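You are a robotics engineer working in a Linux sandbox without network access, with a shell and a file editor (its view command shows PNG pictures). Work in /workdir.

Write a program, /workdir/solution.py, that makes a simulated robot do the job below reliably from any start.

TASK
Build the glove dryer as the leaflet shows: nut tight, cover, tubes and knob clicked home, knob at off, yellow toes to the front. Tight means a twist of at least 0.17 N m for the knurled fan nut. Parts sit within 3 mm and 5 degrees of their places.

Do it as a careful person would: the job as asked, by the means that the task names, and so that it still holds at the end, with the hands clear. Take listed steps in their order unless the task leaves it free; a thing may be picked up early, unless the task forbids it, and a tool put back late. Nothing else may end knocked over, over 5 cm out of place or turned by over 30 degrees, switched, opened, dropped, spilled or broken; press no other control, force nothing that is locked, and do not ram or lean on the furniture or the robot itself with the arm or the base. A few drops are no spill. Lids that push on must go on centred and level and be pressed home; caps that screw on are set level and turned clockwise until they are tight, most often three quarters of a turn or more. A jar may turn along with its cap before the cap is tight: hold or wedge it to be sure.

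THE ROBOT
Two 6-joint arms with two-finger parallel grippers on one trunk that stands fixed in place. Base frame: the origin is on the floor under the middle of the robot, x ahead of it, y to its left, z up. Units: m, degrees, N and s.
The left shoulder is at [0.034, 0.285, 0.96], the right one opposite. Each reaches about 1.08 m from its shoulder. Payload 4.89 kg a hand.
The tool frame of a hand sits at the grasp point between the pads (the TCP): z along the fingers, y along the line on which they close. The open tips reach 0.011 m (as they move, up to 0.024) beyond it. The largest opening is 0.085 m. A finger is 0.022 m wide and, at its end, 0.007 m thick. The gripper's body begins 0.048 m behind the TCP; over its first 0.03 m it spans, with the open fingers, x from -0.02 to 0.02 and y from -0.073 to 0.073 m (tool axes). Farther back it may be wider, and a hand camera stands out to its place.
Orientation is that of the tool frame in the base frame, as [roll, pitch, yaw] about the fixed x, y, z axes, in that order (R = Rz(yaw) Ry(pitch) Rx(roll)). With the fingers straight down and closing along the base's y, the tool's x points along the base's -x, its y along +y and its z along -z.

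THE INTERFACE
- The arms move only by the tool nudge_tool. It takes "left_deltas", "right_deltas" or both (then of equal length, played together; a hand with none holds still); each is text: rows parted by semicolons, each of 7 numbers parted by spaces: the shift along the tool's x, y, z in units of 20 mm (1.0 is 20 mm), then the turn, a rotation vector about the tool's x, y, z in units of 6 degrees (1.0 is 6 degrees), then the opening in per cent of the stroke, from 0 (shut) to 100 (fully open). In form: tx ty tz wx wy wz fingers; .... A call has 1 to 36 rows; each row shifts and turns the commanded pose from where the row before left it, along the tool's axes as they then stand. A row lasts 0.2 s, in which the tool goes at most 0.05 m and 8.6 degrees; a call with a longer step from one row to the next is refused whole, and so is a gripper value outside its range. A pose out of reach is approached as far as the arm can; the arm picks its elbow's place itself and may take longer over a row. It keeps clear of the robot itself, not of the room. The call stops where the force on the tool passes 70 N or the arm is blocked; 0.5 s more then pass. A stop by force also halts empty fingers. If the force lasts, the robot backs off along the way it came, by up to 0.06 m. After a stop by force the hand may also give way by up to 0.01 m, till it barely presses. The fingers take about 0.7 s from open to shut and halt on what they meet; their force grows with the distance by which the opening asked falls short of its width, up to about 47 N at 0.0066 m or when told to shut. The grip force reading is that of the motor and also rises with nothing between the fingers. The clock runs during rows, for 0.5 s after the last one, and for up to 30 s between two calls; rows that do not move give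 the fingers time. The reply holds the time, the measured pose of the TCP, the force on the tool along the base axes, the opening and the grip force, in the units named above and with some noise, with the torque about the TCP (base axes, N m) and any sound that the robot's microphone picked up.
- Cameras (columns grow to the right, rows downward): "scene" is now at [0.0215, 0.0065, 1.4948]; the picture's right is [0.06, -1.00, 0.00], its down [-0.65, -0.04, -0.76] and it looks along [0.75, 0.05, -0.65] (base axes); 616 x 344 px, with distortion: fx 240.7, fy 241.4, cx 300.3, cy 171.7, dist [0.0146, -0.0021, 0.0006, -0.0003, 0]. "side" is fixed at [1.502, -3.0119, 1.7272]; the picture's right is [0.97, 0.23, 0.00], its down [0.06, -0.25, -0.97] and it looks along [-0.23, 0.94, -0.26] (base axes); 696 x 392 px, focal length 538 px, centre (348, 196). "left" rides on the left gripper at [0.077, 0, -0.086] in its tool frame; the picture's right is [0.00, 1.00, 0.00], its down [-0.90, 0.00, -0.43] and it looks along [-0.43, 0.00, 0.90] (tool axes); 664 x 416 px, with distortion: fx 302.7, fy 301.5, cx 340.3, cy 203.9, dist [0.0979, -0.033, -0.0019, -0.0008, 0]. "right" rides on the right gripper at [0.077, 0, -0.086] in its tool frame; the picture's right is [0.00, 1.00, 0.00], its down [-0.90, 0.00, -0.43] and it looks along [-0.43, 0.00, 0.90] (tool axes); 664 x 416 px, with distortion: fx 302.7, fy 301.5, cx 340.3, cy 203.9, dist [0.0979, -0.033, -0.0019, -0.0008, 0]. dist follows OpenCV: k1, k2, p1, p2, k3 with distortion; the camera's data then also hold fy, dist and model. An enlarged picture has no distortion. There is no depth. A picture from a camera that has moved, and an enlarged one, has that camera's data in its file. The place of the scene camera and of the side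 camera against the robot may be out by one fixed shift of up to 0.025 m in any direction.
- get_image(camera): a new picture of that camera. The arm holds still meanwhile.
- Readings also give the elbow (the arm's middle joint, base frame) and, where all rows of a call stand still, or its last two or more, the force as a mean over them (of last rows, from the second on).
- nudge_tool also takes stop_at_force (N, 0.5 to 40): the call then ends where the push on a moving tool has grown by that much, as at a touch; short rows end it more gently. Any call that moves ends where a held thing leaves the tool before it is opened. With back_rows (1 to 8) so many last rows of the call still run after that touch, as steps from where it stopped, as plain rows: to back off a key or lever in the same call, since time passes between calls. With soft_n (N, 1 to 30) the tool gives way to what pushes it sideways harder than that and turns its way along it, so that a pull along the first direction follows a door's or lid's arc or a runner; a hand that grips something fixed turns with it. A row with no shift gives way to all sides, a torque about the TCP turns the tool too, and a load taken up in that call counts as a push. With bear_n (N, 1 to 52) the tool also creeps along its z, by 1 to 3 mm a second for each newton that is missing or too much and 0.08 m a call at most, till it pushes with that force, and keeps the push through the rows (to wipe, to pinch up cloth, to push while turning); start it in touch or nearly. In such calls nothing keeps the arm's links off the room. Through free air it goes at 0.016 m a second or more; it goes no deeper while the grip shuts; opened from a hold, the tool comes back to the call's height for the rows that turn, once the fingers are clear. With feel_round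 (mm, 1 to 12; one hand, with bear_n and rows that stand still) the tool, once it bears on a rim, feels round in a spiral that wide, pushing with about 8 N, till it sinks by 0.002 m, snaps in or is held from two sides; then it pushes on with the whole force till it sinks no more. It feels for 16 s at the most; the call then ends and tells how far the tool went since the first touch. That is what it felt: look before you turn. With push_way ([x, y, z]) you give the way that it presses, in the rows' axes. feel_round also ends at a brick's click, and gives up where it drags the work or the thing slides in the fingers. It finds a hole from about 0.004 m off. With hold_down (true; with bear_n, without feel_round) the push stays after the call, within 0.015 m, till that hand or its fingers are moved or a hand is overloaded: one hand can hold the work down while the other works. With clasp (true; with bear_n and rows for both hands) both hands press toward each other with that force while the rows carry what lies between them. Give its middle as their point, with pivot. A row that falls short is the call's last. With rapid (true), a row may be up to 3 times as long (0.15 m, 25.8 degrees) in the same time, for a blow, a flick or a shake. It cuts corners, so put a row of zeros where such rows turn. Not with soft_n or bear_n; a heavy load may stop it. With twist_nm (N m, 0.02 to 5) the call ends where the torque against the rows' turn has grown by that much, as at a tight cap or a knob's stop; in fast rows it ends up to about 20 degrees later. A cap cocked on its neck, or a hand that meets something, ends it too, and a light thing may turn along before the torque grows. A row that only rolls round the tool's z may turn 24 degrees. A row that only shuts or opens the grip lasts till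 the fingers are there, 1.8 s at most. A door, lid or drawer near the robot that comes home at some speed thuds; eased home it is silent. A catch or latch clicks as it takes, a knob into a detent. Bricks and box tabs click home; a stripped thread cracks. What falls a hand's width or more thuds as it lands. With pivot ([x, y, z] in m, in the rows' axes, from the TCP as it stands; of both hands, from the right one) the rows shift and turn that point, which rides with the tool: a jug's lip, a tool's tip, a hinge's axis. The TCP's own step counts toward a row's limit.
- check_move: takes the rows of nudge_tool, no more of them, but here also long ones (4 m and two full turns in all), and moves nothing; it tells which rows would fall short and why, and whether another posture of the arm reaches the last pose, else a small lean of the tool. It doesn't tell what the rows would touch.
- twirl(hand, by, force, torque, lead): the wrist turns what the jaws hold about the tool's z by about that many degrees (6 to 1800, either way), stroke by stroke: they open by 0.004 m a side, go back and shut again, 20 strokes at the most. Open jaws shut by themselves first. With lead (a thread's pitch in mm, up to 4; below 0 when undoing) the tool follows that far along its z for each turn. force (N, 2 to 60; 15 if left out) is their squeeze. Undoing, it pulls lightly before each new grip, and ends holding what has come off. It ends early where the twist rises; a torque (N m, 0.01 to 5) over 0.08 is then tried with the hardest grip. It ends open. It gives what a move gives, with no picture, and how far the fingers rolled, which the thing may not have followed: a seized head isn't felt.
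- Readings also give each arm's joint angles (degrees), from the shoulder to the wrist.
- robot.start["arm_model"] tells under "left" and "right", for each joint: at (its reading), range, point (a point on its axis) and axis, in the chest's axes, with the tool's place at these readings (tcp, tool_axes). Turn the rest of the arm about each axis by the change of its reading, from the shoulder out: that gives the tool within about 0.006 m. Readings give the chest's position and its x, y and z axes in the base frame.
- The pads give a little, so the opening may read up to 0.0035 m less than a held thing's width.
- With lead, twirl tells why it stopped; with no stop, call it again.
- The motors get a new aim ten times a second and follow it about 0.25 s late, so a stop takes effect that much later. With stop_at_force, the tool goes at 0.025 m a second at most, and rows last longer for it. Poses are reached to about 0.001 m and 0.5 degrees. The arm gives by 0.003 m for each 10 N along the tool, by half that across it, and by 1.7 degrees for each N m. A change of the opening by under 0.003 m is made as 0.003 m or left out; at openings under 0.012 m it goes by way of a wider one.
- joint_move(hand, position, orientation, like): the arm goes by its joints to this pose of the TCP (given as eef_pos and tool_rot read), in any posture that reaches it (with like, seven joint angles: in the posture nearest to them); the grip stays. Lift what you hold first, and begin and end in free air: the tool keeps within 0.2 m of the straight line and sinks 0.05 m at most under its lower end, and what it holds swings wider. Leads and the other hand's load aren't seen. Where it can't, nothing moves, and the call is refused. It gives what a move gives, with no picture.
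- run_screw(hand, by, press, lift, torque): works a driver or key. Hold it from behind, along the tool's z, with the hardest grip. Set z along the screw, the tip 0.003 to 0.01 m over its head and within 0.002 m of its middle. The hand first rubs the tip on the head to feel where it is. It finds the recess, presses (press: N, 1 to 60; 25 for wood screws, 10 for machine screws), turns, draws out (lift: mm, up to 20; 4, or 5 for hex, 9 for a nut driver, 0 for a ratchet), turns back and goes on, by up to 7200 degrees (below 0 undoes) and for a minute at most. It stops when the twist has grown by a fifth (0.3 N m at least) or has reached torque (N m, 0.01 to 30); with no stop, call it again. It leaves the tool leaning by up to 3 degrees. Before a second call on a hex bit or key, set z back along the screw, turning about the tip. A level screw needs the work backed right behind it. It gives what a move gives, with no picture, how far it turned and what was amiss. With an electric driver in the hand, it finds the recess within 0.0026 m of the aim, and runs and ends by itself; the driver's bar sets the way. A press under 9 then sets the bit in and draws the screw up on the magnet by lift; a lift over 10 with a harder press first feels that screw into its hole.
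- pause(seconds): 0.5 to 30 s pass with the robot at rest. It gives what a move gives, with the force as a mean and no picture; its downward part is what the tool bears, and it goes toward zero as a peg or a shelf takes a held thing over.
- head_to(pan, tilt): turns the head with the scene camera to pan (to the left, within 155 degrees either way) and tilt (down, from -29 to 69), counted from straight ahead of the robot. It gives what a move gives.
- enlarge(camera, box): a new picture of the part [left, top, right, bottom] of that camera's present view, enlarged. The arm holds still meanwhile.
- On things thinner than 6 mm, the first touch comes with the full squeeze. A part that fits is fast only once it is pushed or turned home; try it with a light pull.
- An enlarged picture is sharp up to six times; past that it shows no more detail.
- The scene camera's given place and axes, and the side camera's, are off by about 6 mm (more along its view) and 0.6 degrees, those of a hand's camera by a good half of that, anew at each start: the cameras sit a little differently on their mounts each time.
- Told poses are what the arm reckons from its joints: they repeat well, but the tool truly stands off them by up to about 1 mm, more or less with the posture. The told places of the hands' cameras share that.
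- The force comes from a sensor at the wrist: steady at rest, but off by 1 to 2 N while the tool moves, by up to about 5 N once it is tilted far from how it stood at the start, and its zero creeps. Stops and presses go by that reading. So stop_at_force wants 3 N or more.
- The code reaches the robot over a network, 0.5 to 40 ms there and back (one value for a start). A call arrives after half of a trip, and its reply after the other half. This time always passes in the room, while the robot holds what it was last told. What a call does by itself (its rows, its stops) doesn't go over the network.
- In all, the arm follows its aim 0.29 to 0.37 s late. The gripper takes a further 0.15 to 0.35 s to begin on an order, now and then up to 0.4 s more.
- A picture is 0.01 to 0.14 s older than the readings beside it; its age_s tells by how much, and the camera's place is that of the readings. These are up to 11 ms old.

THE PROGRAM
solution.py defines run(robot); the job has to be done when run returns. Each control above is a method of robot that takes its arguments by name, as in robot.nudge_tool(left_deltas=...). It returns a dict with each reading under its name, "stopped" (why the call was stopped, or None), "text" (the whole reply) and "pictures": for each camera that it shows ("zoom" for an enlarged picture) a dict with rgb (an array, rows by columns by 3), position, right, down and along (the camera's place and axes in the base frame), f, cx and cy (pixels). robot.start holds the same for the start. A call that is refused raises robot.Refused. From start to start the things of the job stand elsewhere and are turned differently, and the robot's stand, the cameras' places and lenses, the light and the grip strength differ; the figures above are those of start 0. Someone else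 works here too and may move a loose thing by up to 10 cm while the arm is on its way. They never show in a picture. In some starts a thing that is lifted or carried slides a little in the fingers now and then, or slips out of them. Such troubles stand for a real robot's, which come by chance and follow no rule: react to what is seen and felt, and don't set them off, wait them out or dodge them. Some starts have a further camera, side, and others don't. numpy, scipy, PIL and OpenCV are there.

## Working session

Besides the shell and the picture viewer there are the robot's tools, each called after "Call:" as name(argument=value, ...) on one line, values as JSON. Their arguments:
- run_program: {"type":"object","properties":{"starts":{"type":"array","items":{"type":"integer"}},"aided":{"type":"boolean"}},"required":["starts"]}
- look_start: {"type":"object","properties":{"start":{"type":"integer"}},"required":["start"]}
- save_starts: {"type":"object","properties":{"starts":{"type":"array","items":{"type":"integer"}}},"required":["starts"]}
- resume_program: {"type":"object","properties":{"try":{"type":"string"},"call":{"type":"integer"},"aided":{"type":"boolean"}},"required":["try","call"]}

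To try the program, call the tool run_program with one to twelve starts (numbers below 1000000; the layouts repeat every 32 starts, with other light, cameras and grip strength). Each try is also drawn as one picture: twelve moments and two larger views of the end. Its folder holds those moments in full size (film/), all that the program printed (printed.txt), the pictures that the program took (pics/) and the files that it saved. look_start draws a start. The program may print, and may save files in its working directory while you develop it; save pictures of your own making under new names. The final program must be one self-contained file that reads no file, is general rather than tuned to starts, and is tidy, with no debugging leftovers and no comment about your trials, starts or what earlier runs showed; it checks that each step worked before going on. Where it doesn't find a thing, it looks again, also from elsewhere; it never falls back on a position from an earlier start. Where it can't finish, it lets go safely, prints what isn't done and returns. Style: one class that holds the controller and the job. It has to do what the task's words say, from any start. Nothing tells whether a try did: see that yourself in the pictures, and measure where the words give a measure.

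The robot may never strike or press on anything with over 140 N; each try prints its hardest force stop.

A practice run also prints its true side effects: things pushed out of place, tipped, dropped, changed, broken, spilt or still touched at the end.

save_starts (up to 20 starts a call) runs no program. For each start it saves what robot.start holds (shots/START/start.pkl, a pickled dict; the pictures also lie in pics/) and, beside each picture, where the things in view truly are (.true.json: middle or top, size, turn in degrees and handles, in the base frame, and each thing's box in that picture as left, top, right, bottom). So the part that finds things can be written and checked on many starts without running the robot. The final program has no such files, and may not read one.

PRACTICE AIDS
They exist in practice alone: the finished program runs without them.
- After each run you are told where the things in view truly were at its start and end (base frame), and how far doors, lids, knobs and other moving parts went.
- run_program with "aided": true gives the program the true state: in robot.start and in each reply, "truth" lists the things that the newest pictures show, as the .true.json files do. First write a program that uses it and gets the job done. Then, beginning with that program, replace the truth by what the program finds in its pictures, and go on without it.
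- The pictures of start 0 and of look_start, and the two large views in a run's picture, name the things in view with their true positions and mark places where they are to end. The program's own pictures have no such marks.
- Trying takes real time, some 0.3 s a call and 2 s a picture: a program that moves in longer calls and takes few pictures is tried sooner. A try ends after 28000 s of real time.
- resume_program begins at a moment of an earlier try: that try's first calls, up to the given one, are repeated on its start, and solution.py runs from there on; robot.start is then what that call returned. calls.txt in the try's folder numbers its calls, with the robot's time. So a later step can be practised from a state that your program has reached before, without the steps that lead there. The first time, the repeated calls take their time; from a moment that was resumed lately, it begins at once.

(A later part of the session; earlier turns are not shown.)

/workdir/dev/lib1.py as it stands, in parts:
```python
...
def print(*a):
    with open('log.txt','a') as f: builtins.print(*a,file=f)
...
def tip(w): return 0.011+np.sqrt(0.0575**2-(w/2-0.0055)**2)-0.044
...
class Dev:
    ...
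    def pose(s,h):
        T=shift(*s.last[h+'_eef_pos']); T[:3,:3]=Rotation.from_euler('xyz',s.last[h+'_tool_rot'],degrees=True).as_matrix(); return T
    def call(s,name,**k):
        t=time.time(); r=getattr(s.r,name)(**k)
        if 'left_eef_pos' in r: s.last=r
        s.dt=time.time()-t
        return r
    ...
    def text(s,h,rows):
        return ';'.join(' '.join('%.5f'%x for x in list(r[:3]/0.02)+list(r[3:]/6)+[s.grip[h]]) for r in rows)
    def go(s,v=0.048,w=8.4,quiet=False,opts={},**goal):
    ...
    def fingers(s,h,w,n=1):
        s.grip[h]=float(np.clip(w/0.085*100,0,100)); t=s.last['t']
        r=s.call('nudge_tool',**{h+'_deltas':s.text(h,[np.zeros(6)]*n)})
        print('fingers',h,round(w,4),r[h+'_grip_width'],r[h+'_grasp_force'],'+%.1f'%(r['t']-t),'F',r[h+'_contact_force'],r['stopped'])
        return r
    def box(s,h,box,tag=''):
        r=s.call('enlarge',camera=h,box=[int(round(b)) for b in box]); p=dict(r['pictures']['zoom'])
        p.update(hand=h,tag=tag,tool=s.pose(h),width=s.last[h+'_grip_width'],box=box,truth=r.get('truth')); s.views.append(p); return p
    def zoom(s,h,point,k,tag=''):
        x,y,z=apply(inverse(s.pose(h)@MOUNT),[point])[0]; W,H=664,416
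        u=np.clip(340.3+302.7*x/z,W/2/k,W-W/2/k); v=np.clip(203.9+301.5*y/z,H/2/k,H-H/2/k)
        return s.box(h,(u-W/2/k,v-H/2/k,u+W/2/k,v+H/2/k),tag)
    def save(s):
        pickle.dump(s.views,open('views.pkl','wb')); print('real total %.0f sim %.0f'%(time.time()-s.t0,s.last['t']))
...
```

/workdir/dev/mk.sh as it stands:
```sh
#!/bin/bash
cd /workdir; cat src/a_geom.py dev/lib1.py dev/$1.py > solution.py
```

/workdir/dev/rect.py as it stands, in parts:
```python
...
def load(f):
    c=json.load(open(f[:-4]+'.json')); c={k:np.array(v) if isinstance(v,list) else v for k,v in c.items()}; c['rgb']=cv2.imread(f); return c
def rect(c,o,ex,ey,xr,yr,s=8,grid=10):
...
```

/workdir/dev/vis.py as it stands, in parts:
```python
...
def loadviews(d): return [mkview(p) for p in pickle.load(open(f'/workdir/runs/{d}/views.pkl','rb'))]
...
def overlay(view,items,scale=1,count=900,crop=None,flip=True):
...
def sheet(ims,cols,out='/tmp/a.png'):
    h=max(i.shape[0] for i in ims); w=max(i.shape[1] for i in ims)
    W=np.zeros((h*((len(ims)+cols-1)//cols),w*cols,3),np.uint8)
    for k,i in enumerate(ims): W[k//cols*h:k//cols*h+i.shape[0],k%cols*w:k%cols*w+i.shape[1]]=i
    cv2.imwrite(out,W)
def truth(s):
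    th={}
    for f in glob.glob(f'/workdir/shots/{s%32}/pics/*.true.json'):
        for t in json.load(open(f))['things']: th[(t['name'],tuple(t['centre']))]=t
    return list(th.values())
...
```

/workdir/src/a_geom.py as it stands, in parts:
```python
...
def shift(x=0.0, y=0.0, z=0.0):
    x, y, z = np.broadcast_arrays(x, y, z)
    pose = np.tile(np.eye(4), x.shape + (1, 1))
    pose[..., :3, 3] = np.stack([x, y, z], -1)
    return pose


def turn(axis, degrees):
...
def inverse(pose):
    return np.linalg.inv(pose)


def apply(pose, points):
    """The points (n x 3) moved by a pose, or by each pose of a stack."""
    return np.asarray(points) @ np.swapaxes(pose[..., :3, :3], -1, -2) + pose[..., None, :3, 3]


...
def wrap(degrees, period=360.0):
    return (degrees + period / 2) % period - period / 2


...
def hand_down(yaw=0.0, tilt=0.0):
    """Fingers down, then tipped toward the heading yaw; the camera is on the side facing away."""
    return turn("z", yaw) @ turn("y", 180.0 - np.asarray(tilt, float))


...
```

```bash
cd /workdir; cat dev/shape.py dev/rect.py dev/e5.py; ls start0/pics; cat start0/pics/000_scene.json | head -30; python -c "
import json
d=json.load(open('shots/11/pics/000_scene.true.json'))
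for t in d['things']: print(t)
print({k:v for k,v in d.items() if k!='things'})"
```

```text
exec(open('/workdir/dev/vis.py').read())
def bundle(make,p0,free,views,pose0,steps=(4,2,2,1,1,1),calib=True,verbose=True,sig=1.5):
    """make(p)->mesh. views: list of (key,view); pose0: key->pose. Fits dims, pose per key, camera per (key,hand)."""
    p=dict(p0); keys=list(pose0); poses=dict(pose0)
    cams={(k,v.hand):np.eye(4) for k,v in views}; ck=list(cams)
    nf=len(free); N=nf+4*len(keys)+6*len(ck)
    for step in steps:
        mesh=make(p); T0=mesh.triangles.reshape(-1,3)
        dm=[]
        for f in free:
            q=dict(p); q[f]+=0.01; dm.append((make(q).triangles.reshape(-1,3)-T0)/0.01)
        J=[];O=[];S=[]
        for k,v in views:
            v.pose=v.told@cams[(k,v.hand)]; T=inverse(v.pose)@poses[k]
            pts,nr,_=outline(mesh,T,v,700)
            if len(pts)<4: continue
            px=project(v,apply(T,pts)); j=np.zeros((len(pts),N))
            if nf:
                from scipy.spatial import cKDTree
                E=mesh.edges; d=E[:,1]-E[:,0]; cand=np.flatnonzero(np.ones(len(E),bool))
                t=np.clip(((pts[:,None]-E[:,0])*d).sum(-1)/(d*d).sum(-1),0,1); dist=norm(E[:,0]+t[...,None]*d-pts[:,None]); e=dist.argmin(1); t=t[np.arange(len(pts)),e][:,None]
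                tree=cKDTree(T0); i0=tree.query(E[e,0])[1]; i1=tree.query(E[e,1])[1]
                for i in range(nf): j[:,i]=dot(project(v,apply(T,pts+0.01*(dm[i][i0]*(1-t)+dm[i][i1]*t)))-px,nr)/0.01
            for i,dv in enumerate([[1e-5,0,0,0,0,0],[0,1e-5,0,0,0,0],[0,0,1e-5,0,0,0],[0,0,0,0,0,0.01]]):
                j[:,nf+4*keys.index(k)+i]=dot(project(v,apply(T@twist(dv),pts))-px,nr)/0.01
            for i in range(6):
                dv=np.zeros(6); dv[i]=1e-5 if i<3 else 0.01
                j[:,nf+4*len(keys)+6*ck.index((k,v.hand))+i]=dot(project(v,apply(inverse(twist(dv))@T,pts))-px,nr)/0.01
            o,s=edges_near(v,px,nr,step); J.append(j);O.append(o);S.append(s)
        J,O,S=map(np.concatenate,(J,O,S)); x=np.zeros(N)
        prior=np.r_[np.full(nf,1/sig**2),np.tile([1e-2,1e-2,1e-2,1e-2],len(keys)),np.tile([.05]*3+[4]*3 if calib else [1e9]*6,len(ck))]
        for w in step*np.array([3.5,3,2.5,2,1.6,1.3,1,.8,.8]):
            m=O-(J@x)[:,None]; vo=S*np.exp(-.5*(m/w)**2); W=vo/(vo.sum(1,keepdims=True)+.25)/(2*w)**2
            x=np.linalg.solve((J.T*W.sum(1))@J+np.diag(prior),J.T@(W*O).sum(1))
        for i,f in enumerate(free): p[f]+=x[i]
        for i,k in enumerate(keys): y=x[nf+4*i:][:4]; poses[k]=poses[k]@twist([y[0]*MM,y[1]*MM,y[2]*MM,0,0,y[3]])
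        for i,c in enumerate(ck): y=x[nf+4*len(keys)+6*i:][:6]; cams[c]=cams[c]@twist(np.r_[y[:3]*MM,y[3:]])
        sup=(S*np.exp(-.5*(m/(1.2*step))**2)).max(1).mean()
    for k,v in views: v.pose=v.told@cams[(k,v.hand)]
    if verbose:
        print('support %.2f'%sup,{f:round(float(p[f]),2) for f in free})
        for k in keys: print('  ',k,(poses[k][:3,3]*1000).round(1),heading(poses[k][:3,0]).round(2))
        if calib:
            for c in ck: print('  ',c,(untwist(cams[c])*[1e3,1e3,1e3,1,1,1]).round(2))
    return p,poses,cams
import json,cv2,numpy as np
def load(f):
    c=json.load(open(f[:-4]+'.json')); c={k:np.array(v) if isinstance(v,list) else v for k,v in c.items()}; c['rgb']=cv2.imread(f); return c
def rect(c,o,ex,ey,xr,yr,s=8,grid=10):
    X,Y=np.meshgrid(np.arange(xr[0],xr[1],1/s),np.arange(yr[1],yr[0],-1/s))
    P=np.array(o)+X[...,None]*np.array(ex)/1000+Y[...,None]*np.array(ey)/1000-c['position']
    z=P@c['along']; u=c['cx']+c['f']*(P@c['right'])/z-0.5; v=c['cy']+c['f']*(P@c['down'])/z-0.5
    im=cv2.remap(c['rgb'],u.astype('f4'),v.astype('f4'),cv2.INTER_CUBIC)
    ov=im.copy()
    for x in range(int(np.ceil(xr[0]/grid))*grid,xr[1],grid):
        k=int((x-xr[0])*s); cv2.line(ov,(k,0),(k,im.shape[0]),(255,0,255),1); cv2.putText(ov,str(x),(k+2,12),0,0.4,(0,255,255),1)
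    for y in range(int(np.ceil(yr[0]/grid))*grid,yr[1],grid):
        k=int((yr[1]-y)*s); cv2.line(ov,(0,k),(im.shape[1],k),(255,0,255),1); cv2.putText(ov,str(y),(2,k-2),0,0.4,(0,255,255),1)
    return cv2.addWeighted(im,0.4,ov,0.6,0)
def run(robot):
    d=Dev(robot); RP=dict(rapid=True)
    S=np.array([0.55,0.0,1.05])
    def widths(h,p,yaw,zs,w):
        d.grip[h]=100
        d.go(**{h:shift(p[0],p[1],0.95)@hand_down(yaw)},opts=RP,quiet=True)
        for zt in zs:
            d.go(**{h:shift(p[0],p[1],0.74+zt+tip(w))@hand_down(yaw)},quiet=True)
            print('zt',zt,'yaw',yaw); d.fingers(h,0); d.fingers(h,0.07)
        d.go(**{h:shift(p[0],p[1],0.95)@hand_down(yaw)},quiet=True)
    def show(h,p,yaw,w,zt,k,mid,top=False):
        o='right' if h=='left' else 'left'; sg=1 if h=='left' else -1
        z=0.74+zt+tip(w); up=shift(p[0],p[1],0.95)@hand_down(yaw); dn=shift(p[0],p[1],z)@hand_down(yaw)
        d.grip[h]=min(100,(w+0.025)/0.085*100)
        d.go(**{h:up},opts=RP,quiet=True); d.go(**{h:dn},quiet=True); d.fingers(h,0); d.go(**{h:up})
        c=S+[0,0,0.02]
        for R in (hand_down(0),hand_down(90*sg),hand_down(-90*sg,60)):
            d.go(**{h:shift(*c)@R@shift(0,0,-(z-0.74-mid))},quiet=True); d.call('pause',seconds=0.5); v=d.zoom(o,c,k,'show'); v['held']=d.pose(h)@inverse(dn)@shift(p[0],p[1],0.74)@turn('z',yaw)
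        d.go(**{h:up}); d.go(**{h:shift(0,0,0.0005)@dn},quiet=True)
        d.fingers(h,min(0.085,w+0.025)); d.go(**{h:up},quiet=True)
    d.go(left=sight(S+[0,0,0.02],-90,0,0,0.30,10),right=shift(0.6,-0.4,1.05)@hand_down(),opts=RP)
    g=(0.72,-0.428)
    show('right',g,-69+90+0,0.044,0.005,3,0.04) if 0 else None
    show('right',g,-69,0.044,0.02,3,0.04)
    widths('right',g,-69,(0.075,0.065,0.055,0.045,0.035,0.025),0.03)
    widths('right',g,21,(0.075,0.065,0.055,0.045,0.035,0.025),0.05)
    d.go(right=sight(S+[0,0,0.02],90,0,0,0.30,10),left=shift(0.6,0.4,1.05)@hand_down(),opts=RP)
    show('left',(0.857,0.11),-65,0.016,0.02,4,0.02)
    a=np.radians(150); b=(0.748+0.015*np.sin(a),0.219-0.015*np.cos(a))
    widths('left',(0.748-0.015*np.sin(a),0.219+0.015*np.cos(a)),60,(0.055,0.045,0.035,0.025,0.015),0.04)
    for az,el in ((0,70),(-30,35)):
        d.go(left=sight([0.9,0.23,0.8],az,el,0,0.3,12),opts=RP); d.call('pause',seconds=0.5); d.zoom('left',[0.9,0.23,0.8],2.5,'tube'); d.zoom('left',[0.988,0.259,0.758],2.5,'tube')
    d.go(left=shift(0.6,0.4,1.05)@hand_down(),opts=RP)
    sp=np.array([0.881-0.052,-0.1885-0.11,0.81+tip(0.03)])
    d.grip['right']=70
    d.go(right=shift(sp[0],sp[1],0.95)@hand_down()); d.go(right=shift(*sp)@hand_down()); d.fingers('right',0)
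    for k in range(1,5):
        d.go(right=shift(*(sp+[0.004*k,0,0]))@hand_down(),v=0.002)
    d.fingers('right',0.07); d.go(right=shift(sp[0],sp[1],0.95)@hand_down())
    for x in (0.90,0.92,0.93,0.94,0.95,0.96):
        T=shift(x,-0.3,0.90)@hand_down(); print(x,solve_arm('right',T)[0].round(1)); d.go(right=T)
    d.save()
000_left.json
000_left.png
000_right.json
000_right.png
000_scene.json
000_scene.png
000_side.json
000_side.png
{"position": [0.0215, 0.0065, 1.4948], "right": [0.0602, -0.9982, 0.0], "down": [-0.6535, -0.0394, -0.7559], "along": [0.7546, 0.0455, -0.6546], "f": 240.7, "cx": 300.3, "cy": 171.7, "fy": 241.4, "dist": [0.0146, -0.0021, 0.0006, -0.0003, 0], "model": "radial", "age_s": 0.054}{'name': 'glove dryer base', 'centre': [0.854, -0.208, 0.787], 'size': [0.3, 0.2, 0.094], 'yaw': -91.0, 'tilt': 0, 'foot_top_z': [0.74, 0.834], 'box': [311, 138, 390, 180]}
{'name': 'fan', 'centre': [1.002, -0.086, 0.749], 'size': [0.042, 0.04, 0.018], 'yaw': 23.0, 'tilt': 0, 'foot_top_z': [0.74, 0.758]}
{'name': 'air filter', 'centre': [0.873, 0.297, 0.759], 'size': [0.058, 0.058, 0.038], 'yaw': -17.0, 'tilt': 0, 'foot_top_z': [0.74, 0.778], 'box': [220, 153, 235, 168]}
{'name': 'scent cartridge', 'centre': [0.873, 0.011, 0.76], 'size': [0.036, 0.016, 0.04], 'yaw': 62.0, 'tilt': 0, 'foot_top_z': [0.74, 0.78], 'box': [291, 153, 299, 164]}
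{'name': 'seal collar', 'centre': [0.673, 0.189, 0.746], 'size': [0.048, 0.048, 0.012], 'yaw': -177.0, 'tilt': 0, 'foot_top_z': [0.74, 0.752], 'box': [241, 191, 255, 203]}
{'name': 'boot nozzle', 'centre': [0.696, 0.445, 0.77], 'size': [0.044, 0.074, 0.06], 'yaw': -134.0, 'tilt': 0, 'foot_top_z': [0.74, 0.8], 'box': [166, 180, 190, 198]}
{'name': 'seal collar', 'centre': [1.077, 0.407, 0.746], 'size': [0.048, 0.048, 0.012], 'yaw': 159.0, 'tilt': 0, 'foot_top_z': [0.74, 0.752], 'box': [208, 132, 218, 140]}
{'name': 'boot nozzle', 'centre': [0.839, -0.408, 0.77], 'size': [0.044, 0.074, 0.06], 'yaw': -83.0, 'tilt': 0, 'foot_top_z': [0.74, 0.8], 'box': [388, 151, 404, 167]}
{'name': 'seal collar', 'centre': [0.749, 0.345, 0.746], 'size': [0.048, 0.048, 0.012], 'yaw': -44.0, 'tilt': 0, 'foot_top_z': [0.74, 0.752], 'box': [204, 178, 217, 189]}
{'name': 'glove nozzle', 'centre': [0.803, 0.103, 0.781], 'size': [0.054, 0.044, 0.083], 'yaw': 43.0, 'tilt': 0, 'foot_top_z': [0.74, 0.823], 'box': [267, 157, 278, 177]}
{'name': 'seal collar', 'centre': [0.679, 0.087, 0.746], 'size': [0.048, 0.048, 0.012], 'yaw': 173.0, 'tilt': 0, 'foot_top_z': [0.74, 0.752], 'box': [269, 190, 282, 202]}
{'name': 'glove nozzle', 'centre': [0.714, -0.446, 0.781], 'size': [0.054, 0.044, 0.083], 'yaw': -109.0, 'tilt': 0, 'foot_top_z': [0.74, 0.823], 'box': [408, 170, 426, 191]}
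{'name': 'knurled fan nut', 'centre': [0.748, 0.017, 0.745], 'size': [0.025, 0.024, 0.011], 'yaw': -28.0, 'tilt': 0, 'foot_top_z': [0.74, 0.751], 'box': [291, 179, 297, 185]}
{'name': 'fan cover', 'centre': [0.681, -0.256, 0.77], 'size': [0.067, 0.066, 0.061], 'yaw': -171.0, 'tilt': 0, 'foot_top_z': [0.74, 0.801], 'box': [358, 180, 378, 201]}
{'name': 'timer knob', 'centre': [0.705, -0.09, 0.748], 'size': [0.031, 0.029, 0.016], 'yaw': -48.0, 'tilt': 0, 'foot_top_z': [0.74, 0.756], 'box': [318, 186, 326, 194]}
{'name': 'long air tube', 'centre': [0.976, 0.221, 0.758], 'size': [0.036, 0.036, 0.14], 'yaw': -166.0, 'tilt': 90, 'foot_top_z': [0.74, 0.776], 'box': [232, 139, 265, 152]}
{'time_s': 0.0}
```

View /workdir/start0/pics/000_scene.png

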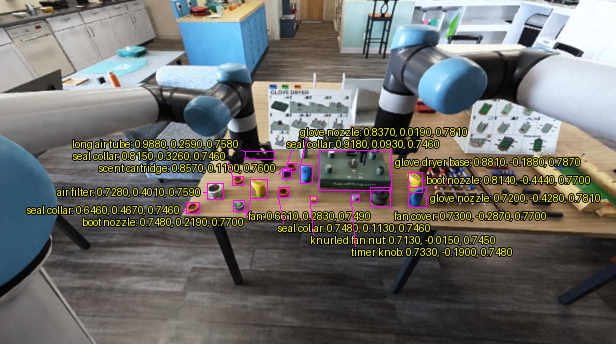

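```bash
cd /workdir; ls runs; ls runs/00[45]*/pics | head -60; python - <<'E'
exec(open('/workdir/dev/vis.py').read())
V=loadviews('008_start0')
ims=[overlay(v,[]) for v in V if v.tag=='survey']
print([(v.hand,v.tool[:3,3].round(2)) for v in V if v.tag=='survey'])
sheet([cv2.resize(i,None,fx=.72,fy=.72,interpolation=cv2.INTER_AREA) for i in ims],4)
E
```

```text
003_start1
004_start0
005_start0
006_start0
007_start0
008_start0
008_start2
008_start29
008_start6
009_start0
runs/004_start0/pics:
000_left.json
000_left.png
000_right.json
000_right.png
000_scene.json
000_scene.png
000_side.json
000_side.png
001_zoom.json
001_zoom.png
002_zoom.json
002_zoom.png
003_zoom.json
003_zoom.png
004_zoom.json
004_zoom.png

runs/005_start0/pics:
000_left.json
000_left.png
000_right.json
000_right.png
000_scene.json
000_scene.png
000_side.json
000_side.png
003_left.json
003_left.png
004_zoom.json
004_zoom.png
005_zoom.json
005_zoom.png
006_zoom.json
006_zoom.png
007_zoom.json
007_zoom.png
008_zoom.json
008_zoom.png
009_zoom.json
009_zoom.png
[('left', array([0.5 , 0.25, 1.12])), ('left', array([0.5 , 0.25, 1.12])), ('right', array([ 0.5 , -0.25,  1.12])), ('right', array([ 0.5 , -0.25,  1.12])), ('left', array([0.67, 0.25, 1.12])), ('left', array([0.67, 0.25, 1.12])), ('right', array([ 0.67, -0.25,  1.12])), ('right', array([ 0.67, -0.25,  1.12])), ('left', array([0.82, 0.25, 1.12])), ('left', array([0.82, 0.25, 1.12])), ('right', array([ 0.82, -0.25,  1.12])), ('right', array([ 0.82, -0.25,  1.12]))]
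```

View /tmp/a.png

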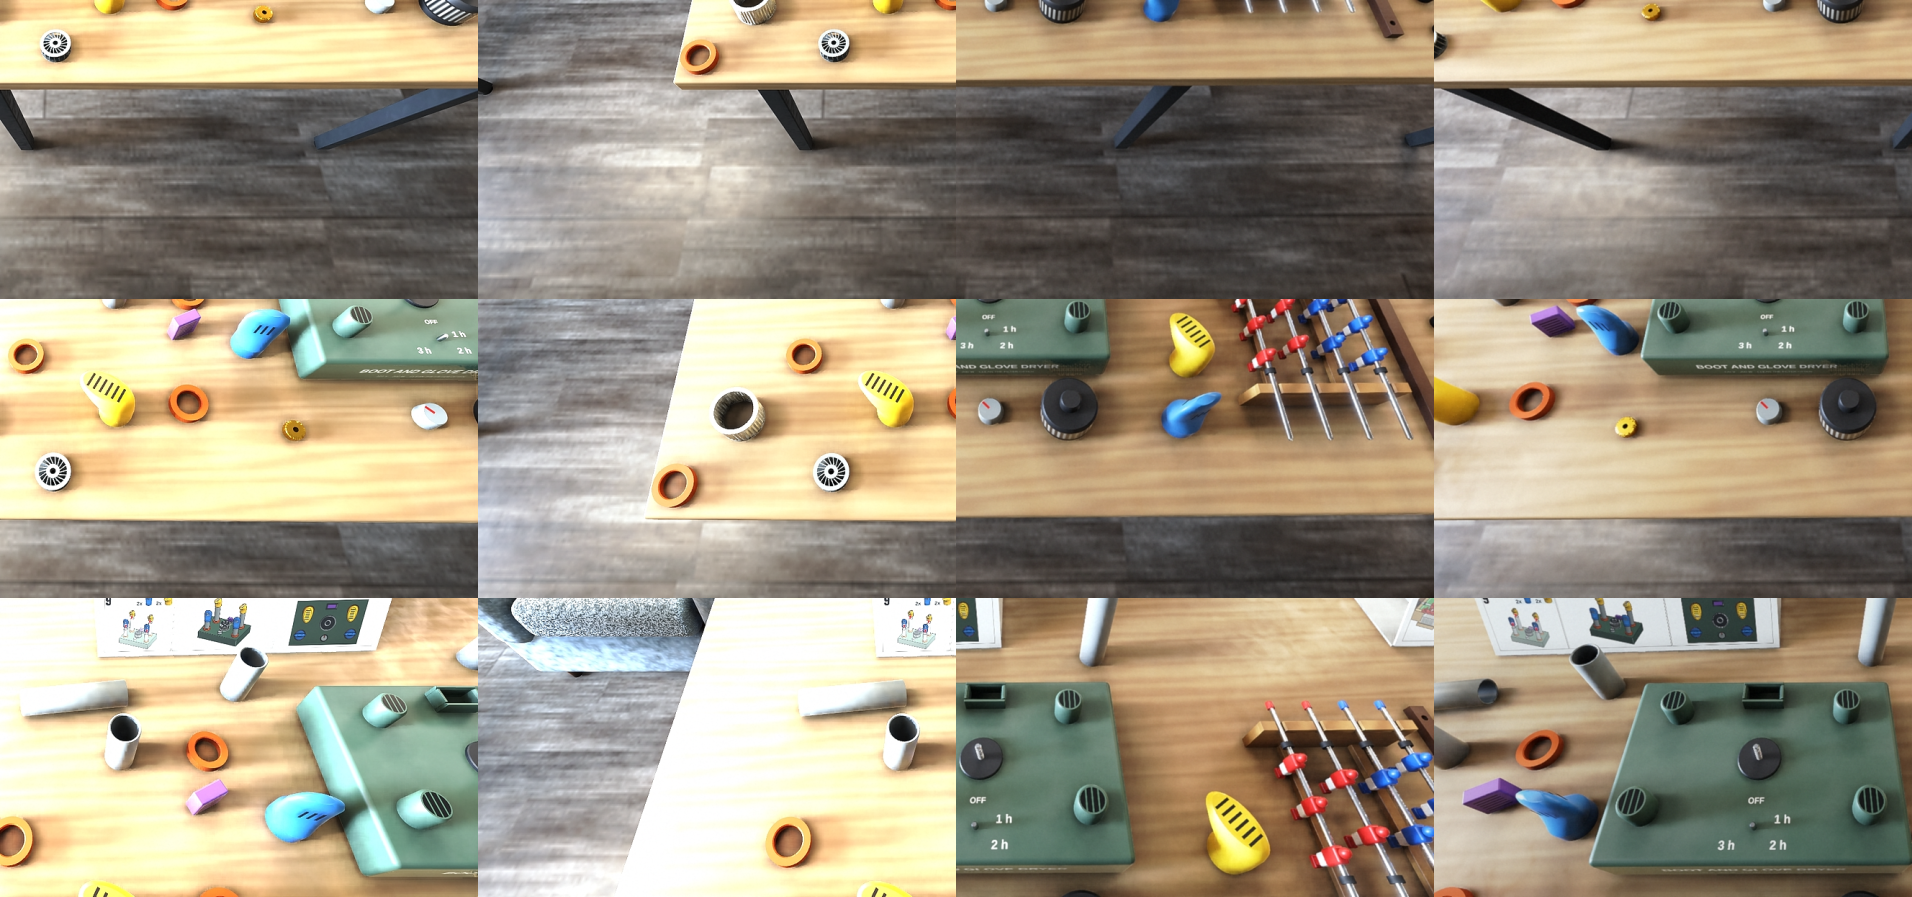

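```bash
cd /workdir; ls runs/005_start0/pics/*.png; python - <<'E'
exec(open('/workdir/dev/vis.py').read())
fs=sorted(glob.glob('runs/005_start0/pics/*zoom.png'))
sheet([cv2.resize(cv2.imread(f)[::-1,::-1],None,fx=.7,fy=.7,interpolation=cv2.INTER_AREA) for f in fs[:12]],4)
E
```

```text
runs/005_start0/pics/000_left.png
runs/005_start0/pics/000_right.png
runs/005_start0/pics/000_scene.png
runs/005_start0/pics/000_side.png
runs/005_start0/pics/003_left.png
runs/005_start0/pics/004_zoom.png
runs/005_start0/pics/005_zoom.png
runs/005_start0/pics/006_zoom.png
runs/005_start0/pics/007_zoom.png
runs/005_start0/pics/008_zoom.png
runs/005_start0/pics/009_zoom.png
```

View /tmp/a.png

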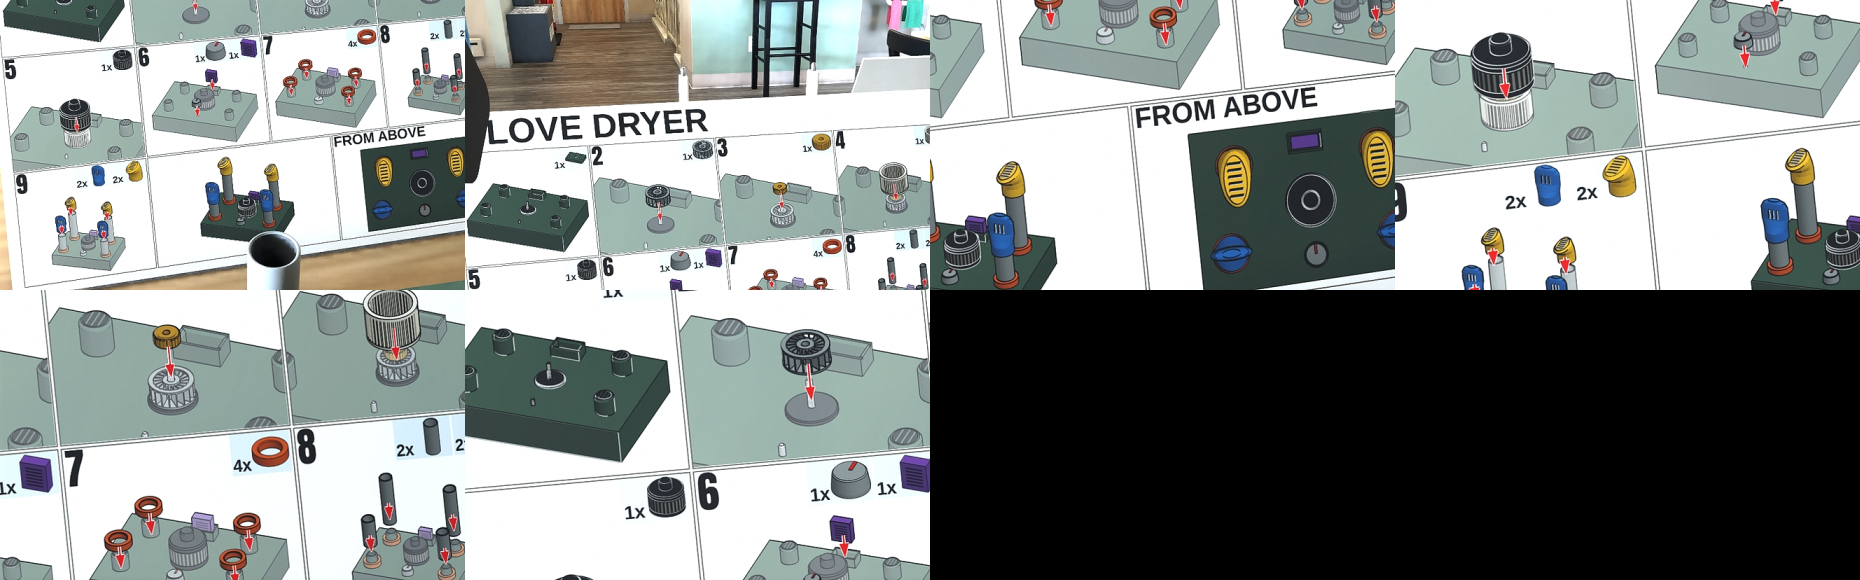

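```bash
cd /workdir; python - <<'E'
exec(open('/workdir/dev/vis.py').read())
P=pickle.load(open('runs/009_start0/views.pkl','rb'))
V=loadviews('009_start0')
sheet([cv2.resize(overlay(v,[],flip=False),None,fx=.72,fy=.72,interpolation=cv2.INTER_AREA) for v in V],4)
for p in P: print(p['hand'],p['tag'],p['f'],np.round(p['position'],3), 'held' in p)
E
```

```text
left show 913.2 [0.549 0.301 1.07 ] True
left show 913.2 [0.549 0.301 1.07 ] True
left show 913.2 [0.549 0.301 1.07 ] True
right show 1219.5 [ 0.55  -0.301  1.08 ] True
right show 1219.5 [ 0.55  -0.301  1.08 ] True
right show 1219.5 [ 0.55  -0.301  1.08 ] True
left tube 769.7 [0.797 0.23  1.083] False
left tube 759.9 [0.797 0.23  1.083] False
left tube 769.7 [0.687 0.353 0.973] False
left tube 766.2 [0.687 0.353 0.973] False
```

View /tmp/a.png

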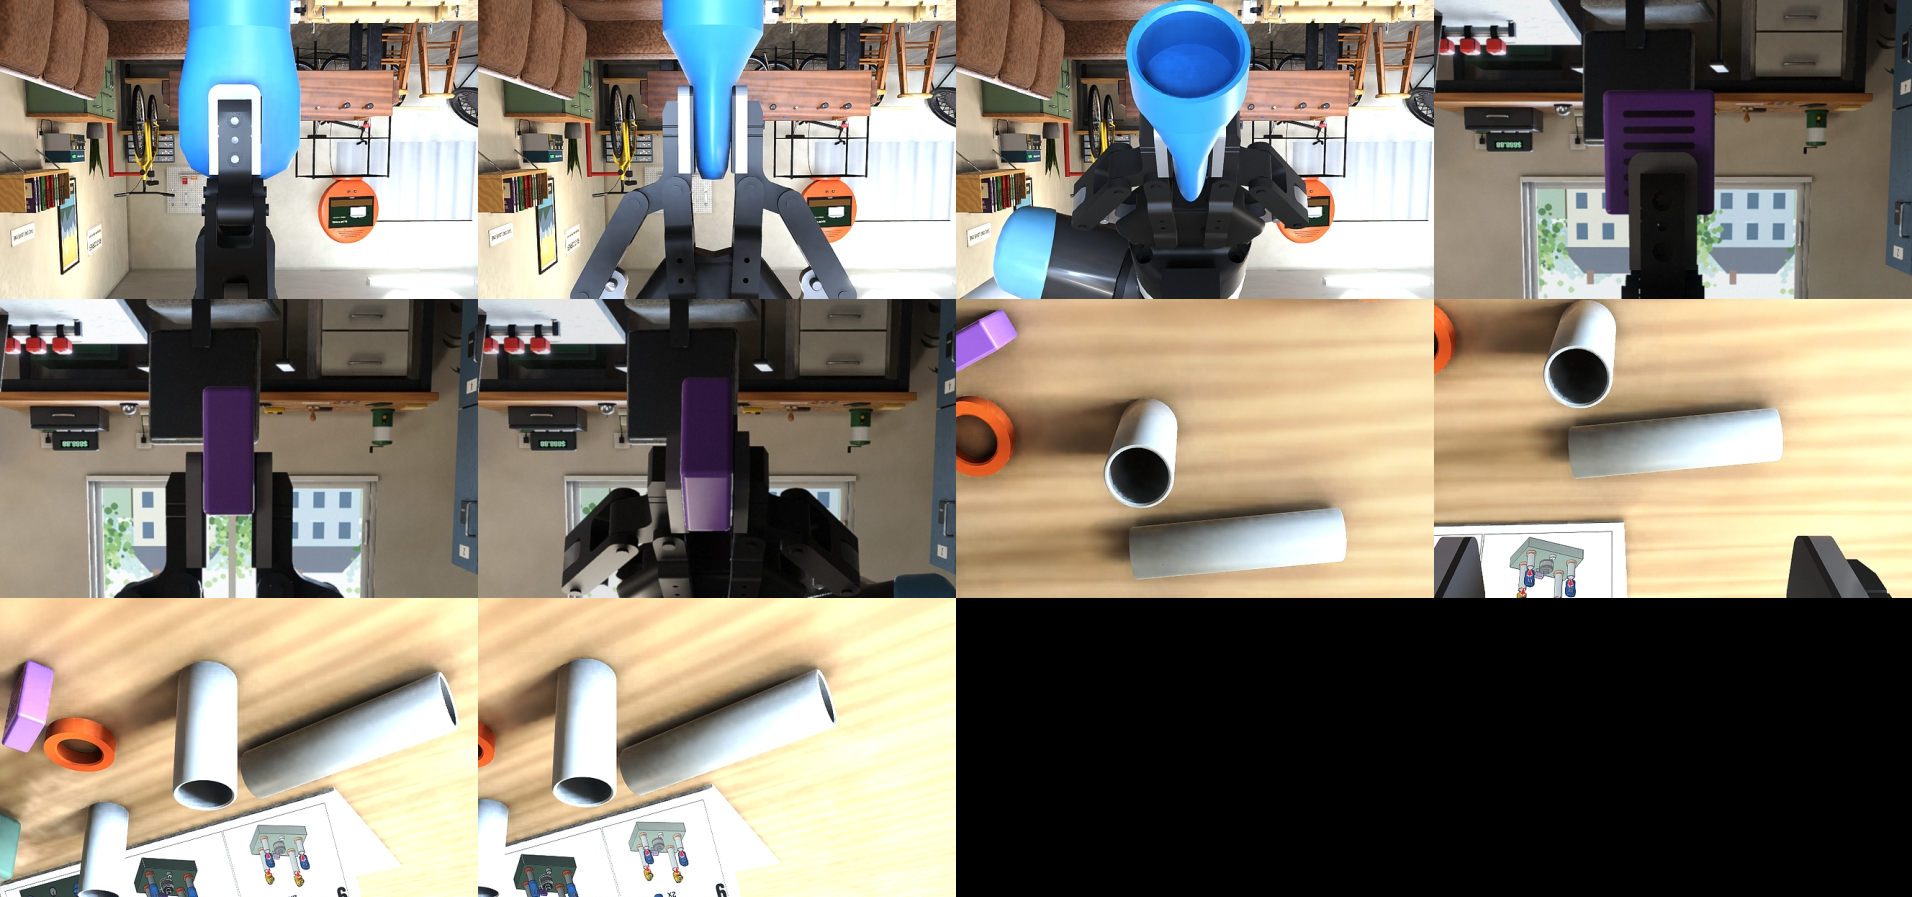

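```bash
cd /workdir; python - <<'E'
exec(open('/workdir/dev/vis.py').read())
exec(open('/workdir/dev/rect.py').read())
P=pickle.load(open('runs/009_start0/views.pkl','rb'))
ims=[]
for i in (0,1):
    p=dict(P[i]); H=p['held']; p['rgb']=p['rgb'][...,::-1].copy()
    for k in ('position','right','down','along'): p[k]=np.array(p[k])
    ex=H[:3,0] if i==0 else H[:3,1]
    print(H.round(3))
    ims.append(rect(p,H[:3,3],ex,H[:3,2],(-40,40),(-5,95),8))
sheet(ims,2)
E
```

```text
[[ 1.     0.003  0.     0.55 ]
 [-0.003  1.     0.002  0.   ]
 [-0.    -0.002  1.     1.029]
 [ 0.     0.     0.     1.   ]]
[[ 0.003  1.    -0.     0.55 ]
 [-1.     0.003  0.005  0.   ]
 [ 0.005  0.     1.     1.029]
 [ 0.     0.     0.     1.   ]]
```

View /tmp/a.png

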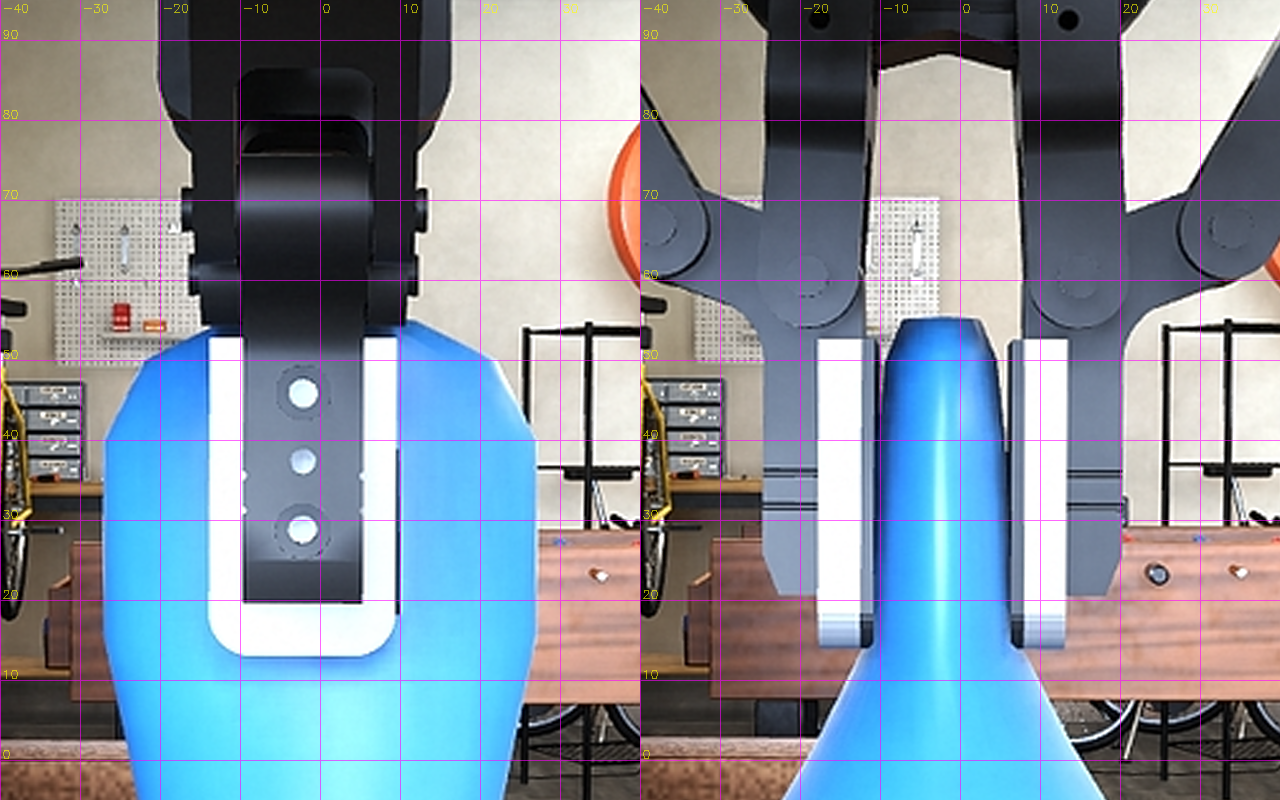

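```bash
cd /workdir; python - <<'E'
exec(open('/workdir/dev/vis.py').read())
for s in range(32):
    T=truth(s); b=[t for t in T if 'base' in t['name']][0]
    r=lambda t: np.hypot(t['centre'][0]-0.06,t['centre'][1]+0.42)
    print(s,'base',b['centre'][:2],b['yaw'],'r=%.2f'%r(b),'|',' '.join(t['name'].split()[-1][:4]+('*' if t['tilt']>20 else '') if 'nozzle' not in t['name'] else t['name'][:4] for t in T if r(t)<0.9 and t is not b),'| far:',' '.join('%s(%.2f)'%(t['name'].split()[-1][:4] if 'nozzle' not in t['name'] else t['name'][:4],min(r(t),np.hypot(t['centre'][0]-0.06,t['centre'][1]-0.42))) for t in T if min(r(t),np.hypot(t['centre'][0]-0.06,t['centre'][1]-0.42))>0.91))
E
```

```text
0 base [0.881, -0.188] -90.0 r=0.85 | boot coll glov glov nut cove knob | far: coll(0.92) tube(0.94)
1 base [0.89, -0.078] -89.0 r=0.90 | cart boot glov nut cove knob | far: glov(0.97) coll(0.98)
2 base [0.88, -0.215] -45.0 r=0.85 | fan filt cart boot coll coll coll glov nut cove knob tube | far: boot(0.94)
3 base [0.87, -0.175] -90.0 r=0.85 | fan cart coll coll boot glov glov nut cove knob | far: 
4 base [0.909, -0.158] -98.0 r=0.89 | boot coll glov nut cove knob | far: glov(1.02) tube(1.01)
5 base [0.892, -0.157] -93.0 r=0.87 | cart boot boot glov nut cove knob | far: fan(1.00) coll(0.99) coll(0.93)
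6 base [0.887, -0.176] 74.0 r=0.86 | fan cart boot coll glov glov nut cove knob | far: boot(0.95) coll(0.97)
7 base [0.872, -0.173] -90.0 r=0.85 | fan cart coll glov nut cove knob | far: boot(1.04) tube(1.01)
8 base [0.866, -0.182] 92.0 r=0.84 | cart coll boot coll glov nut cove knob | far: glov(0.97)
9 base [0.861, -0.204] 89.0 r=0.83 | cart coll boot coll glov nut cove knob | far: glov(0.96) tube(0.92)
10 base [0.866, -0.127] -87.0 r=0.86 | cart coll glov cove knob | far: boot(1.02) glov(0.99)
11 base [0.854, -0.208] -91.0 r=0.82 | coll boot coll glov nut cove knob | far: fan(1.00) cart(0.91) coll(1.02) tube(0.94)
12 base [0.895, -0.173] -90.0 r=0.87 | fan filt cart boot glov nut cove knob | far: 
13 base [0.887, -0.153] -89.0 r=0.87 | cart boot coll glov nut cove knob | far: fan(0.94)
14 base [0.926, -0.143] 86.0 r=0.91 | cart boot glov coll glov nut cove knob | far: fan(1.00) tube(0.96)
15 base [0.88, -0.178] -91.0 r=0.85 | cart coll boot glov nut cove knob | far: glov(0.99) tube(0.97)
16 base [0.898, -0.163] -91.0 r=0.88 | filt cart boot coll glov nut cove knob | far: boot(1.01) glov(0.94)
17 base [0.883, -0.185] -93.0 r=0.86 | cart coll boot glov nut cove knob | far: glov(1.04) tube(0.91)
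18 base [0.867, -0.184] -95.0 r=0.84 | fan coll glov glov nut cove knob | far: cart(1.00) coll(1.05) boot(1.07) tube(0.96)
19 base [0.888, -0.187] -86.0 r=0.86 | cart coll boot glov coll glov nut cove knob | far: 
20 base [0.871, -0.089] -94.0 r=0.88 | cart boot glov cove | far: coll(0.91) coll(1.01) tube(0.94)
21 base [0.903, -0.14] 101.0 r=0.89 | fan cart boot coll glov cove knob | far: boot(0.94)
22 base [0.881, -0.119] -90.0 r=0.87 | coll boot glov nut cove knob | far: cart(1.05)
23 base [0.87, -0.175] -90.0 r=0.85 | fan cart coll glov nut cove knob | far: boot(1.05)
24 base [0.895, -0.158] -87.0 r=0.88 | cart boot coll coll glov cove knob | far: fan(1.00) tube(0.95)
25 base [0.918, -0.185] -85.0 r=0.89 | cart boot glov nut cove knob | far: boot(0.92) tube(0.98)
26 base [0.867, -0.069] -93.0 r=0.88 | cart boot coll glov nut cove knob | far: coll(0.94) glov(1.05) tube(0.94)
27 base [0.897, -0.085] -103.0 r=0.90 | cart coll coll glov nut cove knob | far: boot(0.99) boot(1.04) glov(0.94)
28 base [0.856, -0.193] -93.0 r=0.83 | cart boot boot glov nut cove knob tube | far: coll(0.92) tube(0.95)
29 base [0.937, -0.21] 177.0 r=0.90 | fan filt cart boot glov nut cove knob | far: coll(0.95) tube(0.94)
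30 base [0.908, -0.161] -81.0 r=0.89 | fan cart boot coll glov nut cove knob | far: tube(0.91)
31 base [0.87, -0.075] -90.0 r=0.88 | cart glov nut cove knob | far: boot(0.99) glov(1.05)
```

```bash
cd /workdir; python - <<'E'
exec(open('/workdir/dev/vis.py').read())
for t in truth(2): print(t['name'],t['centre'],t['yaw'],t['tilt'])
E
cat > dev/e6.py <<'E'
def run(robot):
    d=Dev(robot); RP=dict(rapid=True); h='right'; S=int(os.getcwd().split('start')[-1]); case=S//32
    OFF=[(0,0),(0.0015,0),(0,0.003),(-0.0015,-0.0015)][case%4]
    TH={}
    for t in robot.start['truth']: TH.setdefault(t['name'],[]).append(t)
    b=TH['glove dryer base'][0]; B=shift(b['centre'][0],b['centre'][1],0.74)@turn('z',b['yaw'])
    def say(tag,r,ref=None):
        e=(d.pose(h)[:3,3]-ref[:3,3])*1000 if ref is not None else np.zeros(3)
        extra=[l for l in r['text'].split('\n') if not l.startswith(('left_','right_','chest','head','t:'))]
        print('   ',tag,'t',r['t'],'off',e.round(1),'F',r[h+'_contact_force'],'M',r[h+'_wrist_torque'],'w',r[h+'_grip_width'],r[h+'_grasp_force'],'|',r['stopped'],'|',extra)
    def still(n,**k):
        r=d.call('nudge_tool',right_deltas=d.text(h,[np.zeros(6)]*n),**k); d.cmd[h]=d.pose(h); return r
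    def near(name):
        return min(TH[name],key=lambda t:np.hypot(t['centre'][0]-0.06,t['centre'][1]+0.42))
    def job(name,zt,w,squeeze,site,seat,first,push,yaw=None,dyaw=0,xy=None,after=None):
        t=near(name); p=np.array(t['centre'][:2]) if xy is None else xy
        print('==',name,t['centre'],t['yaw'])
        y0=0 if yaw is None else wrap(t['yaw']+yaw,180); z=zt+tip(w)
        P=shift(p[0],p[1],0.74); G=shift(0,0,z)@hand_down(y0)
        d.grip[h]=min(100,(w+0.022)/0.085*100)
        up=shift(p[0],p[1],0.99)@hand_down(y0); c=d.cmd[h].copy(); c[2,3]=max(c[2,3],0.99); d.go(right=c,quiet=True)
        d.go(right=up,opts=RP,quiet=True); d.go(right=shift(0,0,0.03)@P@G,quiet=True); d.go(right=P@G,quiet=True,v=0.01); d.fingers(h,squeeze)
        y1=0 if yaw is None else y0+wrap(b['yaw']-t['yaw']+dyaw+y0,360 if name in('timer knob','boot nozzle') else 180)-y0
        q=apply(B,[[site[0],site[1],seat]])[0]; goal=shift(q[0],q[1],q[2]+z)@hand_down(y1)
        up=d.cmd[h].copy(); up[2,3]=max(0.74+first+z+0.03,0.88+z); d.go(right=up,quiet=True)
        over=shift(OFF[0],OFF[1],first-seat+0.006)@goal; o2=over.copy(); o2[2,3]=up[2,3]
        d.go(right=o2,quiet=True); r=d.go(right=over,quiet=True); say('hover',r,goal); d.box(h,(170,120,510,333),name)
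        r=d.go(right=shift(OFF[0],OFF[1],0.0)@goal,v=0.001,opts=dict(stop_at_force=4),quiet=True); say('down',r,goal)
        if d.pose(h)[2,3]-goal[2,3]>(first-seat)*0.6:
            r=still(3,bear_n=10,feel_round=5); say('feel',r,goal)
        for f in push:
            r=still(8,bear_n=f); say('bear%d'%f,r,goal)
        d.box(h,(170,120,510,333),name)
        if after: after(goal)
        d.fingers(h,min(0.085,w+0.015)); say('open',d.last,goal); d.cmd[h]=d.pose(h); d.go(right=shift(0,0,0.06)@d.cmd[h],quiet=True); d.box(h,(170,70,510,283),name)
        tr=[x for x in d.views[-1]['truth'] if x['name']==name]
        for x in tr: print('    truth',(apply(inverse(B),[x['centre']])[0]*1000).round(1),x['yaw']-b['yaw'],x['tilt'],x['foot_top_z'])
    def screw(goal):
        for k in range(3):
            r=d.call('twirl',hand=h,by=900,force=20,torque=0.25,lead=1.0); say('twirl',r,goal)
            if r['stopped'] or 'tight' in r['text'] or 'rose' in r['text']: break
    d.go(left=shift(0.45,0.4,1.1)@hand_down(),opts=RP,quiet=True)
    try:
        job('fan',0.004,0.041,0,(0,0),0.064,0.094,(5,))
        job('knurled fan nut',0.003,0.024,0,(0,0),0.082,0.094,(5,),after=screw)
        job('air filter',0.015,0.058,0.054,(0,0),0.060,0.094,(5,10))
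        job('fan cover',0.048,0.024,0,(0,0),0.060,0.098,(5,10,20,30,45))
        job('timer knob',0.003,0.030,0,(0,-0.068),0.060,0.072,(5,10,20,30),yaw=0)
        job('scent cartridge',0.022,0.016,0,(0,0.0725),0.060,0.078,(5,10),yaw=0)
        job('seal collar',0.002,0.048,0.044,(0.11,-0.052),0.060,0.090,(5,10))
        job('long air tube',0.105,0.036,0,(0.11,-0.052),0.072,0.090,(5,10,20,30,45))
    finally: d.save()
E
dev/mk.sh e6
```

```text
glove dryer base [0.88, -0.215, 0.787] -45.0 0
fan [0.758, -0.366, 0.749] 126.0 0
air filter [0.457, 0.017, 0.759] 114.0 0
scent cartridge [0.688, -0.042, 0.76] 47.0 0
seal collar [0.587, 0.32, 0.746] 72.0 0
boot nozzle [0.419, 0.138, 0.77] 30.0 0
seal collar [0.75, 0.07, 0.746] -121.0 0
boot nozzle [0.998, -0.423, 0.77] 0.0 0
seal collar [0.555, -0.142, 0.746] -116.0 0
glove nozzle [0.865, 0.028, 0.781] 140.0 0
seal collar [0.6, 0.013, 0.746] -166.0 0
glove nozzle [0.912, -0.518, 0.781] -178.0 0
knurled fan nut [0.653, -0.302, 0.745] -121.0 0
fan cover [0.85, -0.429, 0.77] -142.0 0
timer knob [0.73, -0.284, 0.748] 13.0 0
long air tube [0.617, 0.218, 0.81] -119.0 0
```

```bash
cd /workdir; sed -i 's/0.88+z)/0.895+z)/' dev/e6.py; dev/mk.sh e6
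```

```text
(no output)
```

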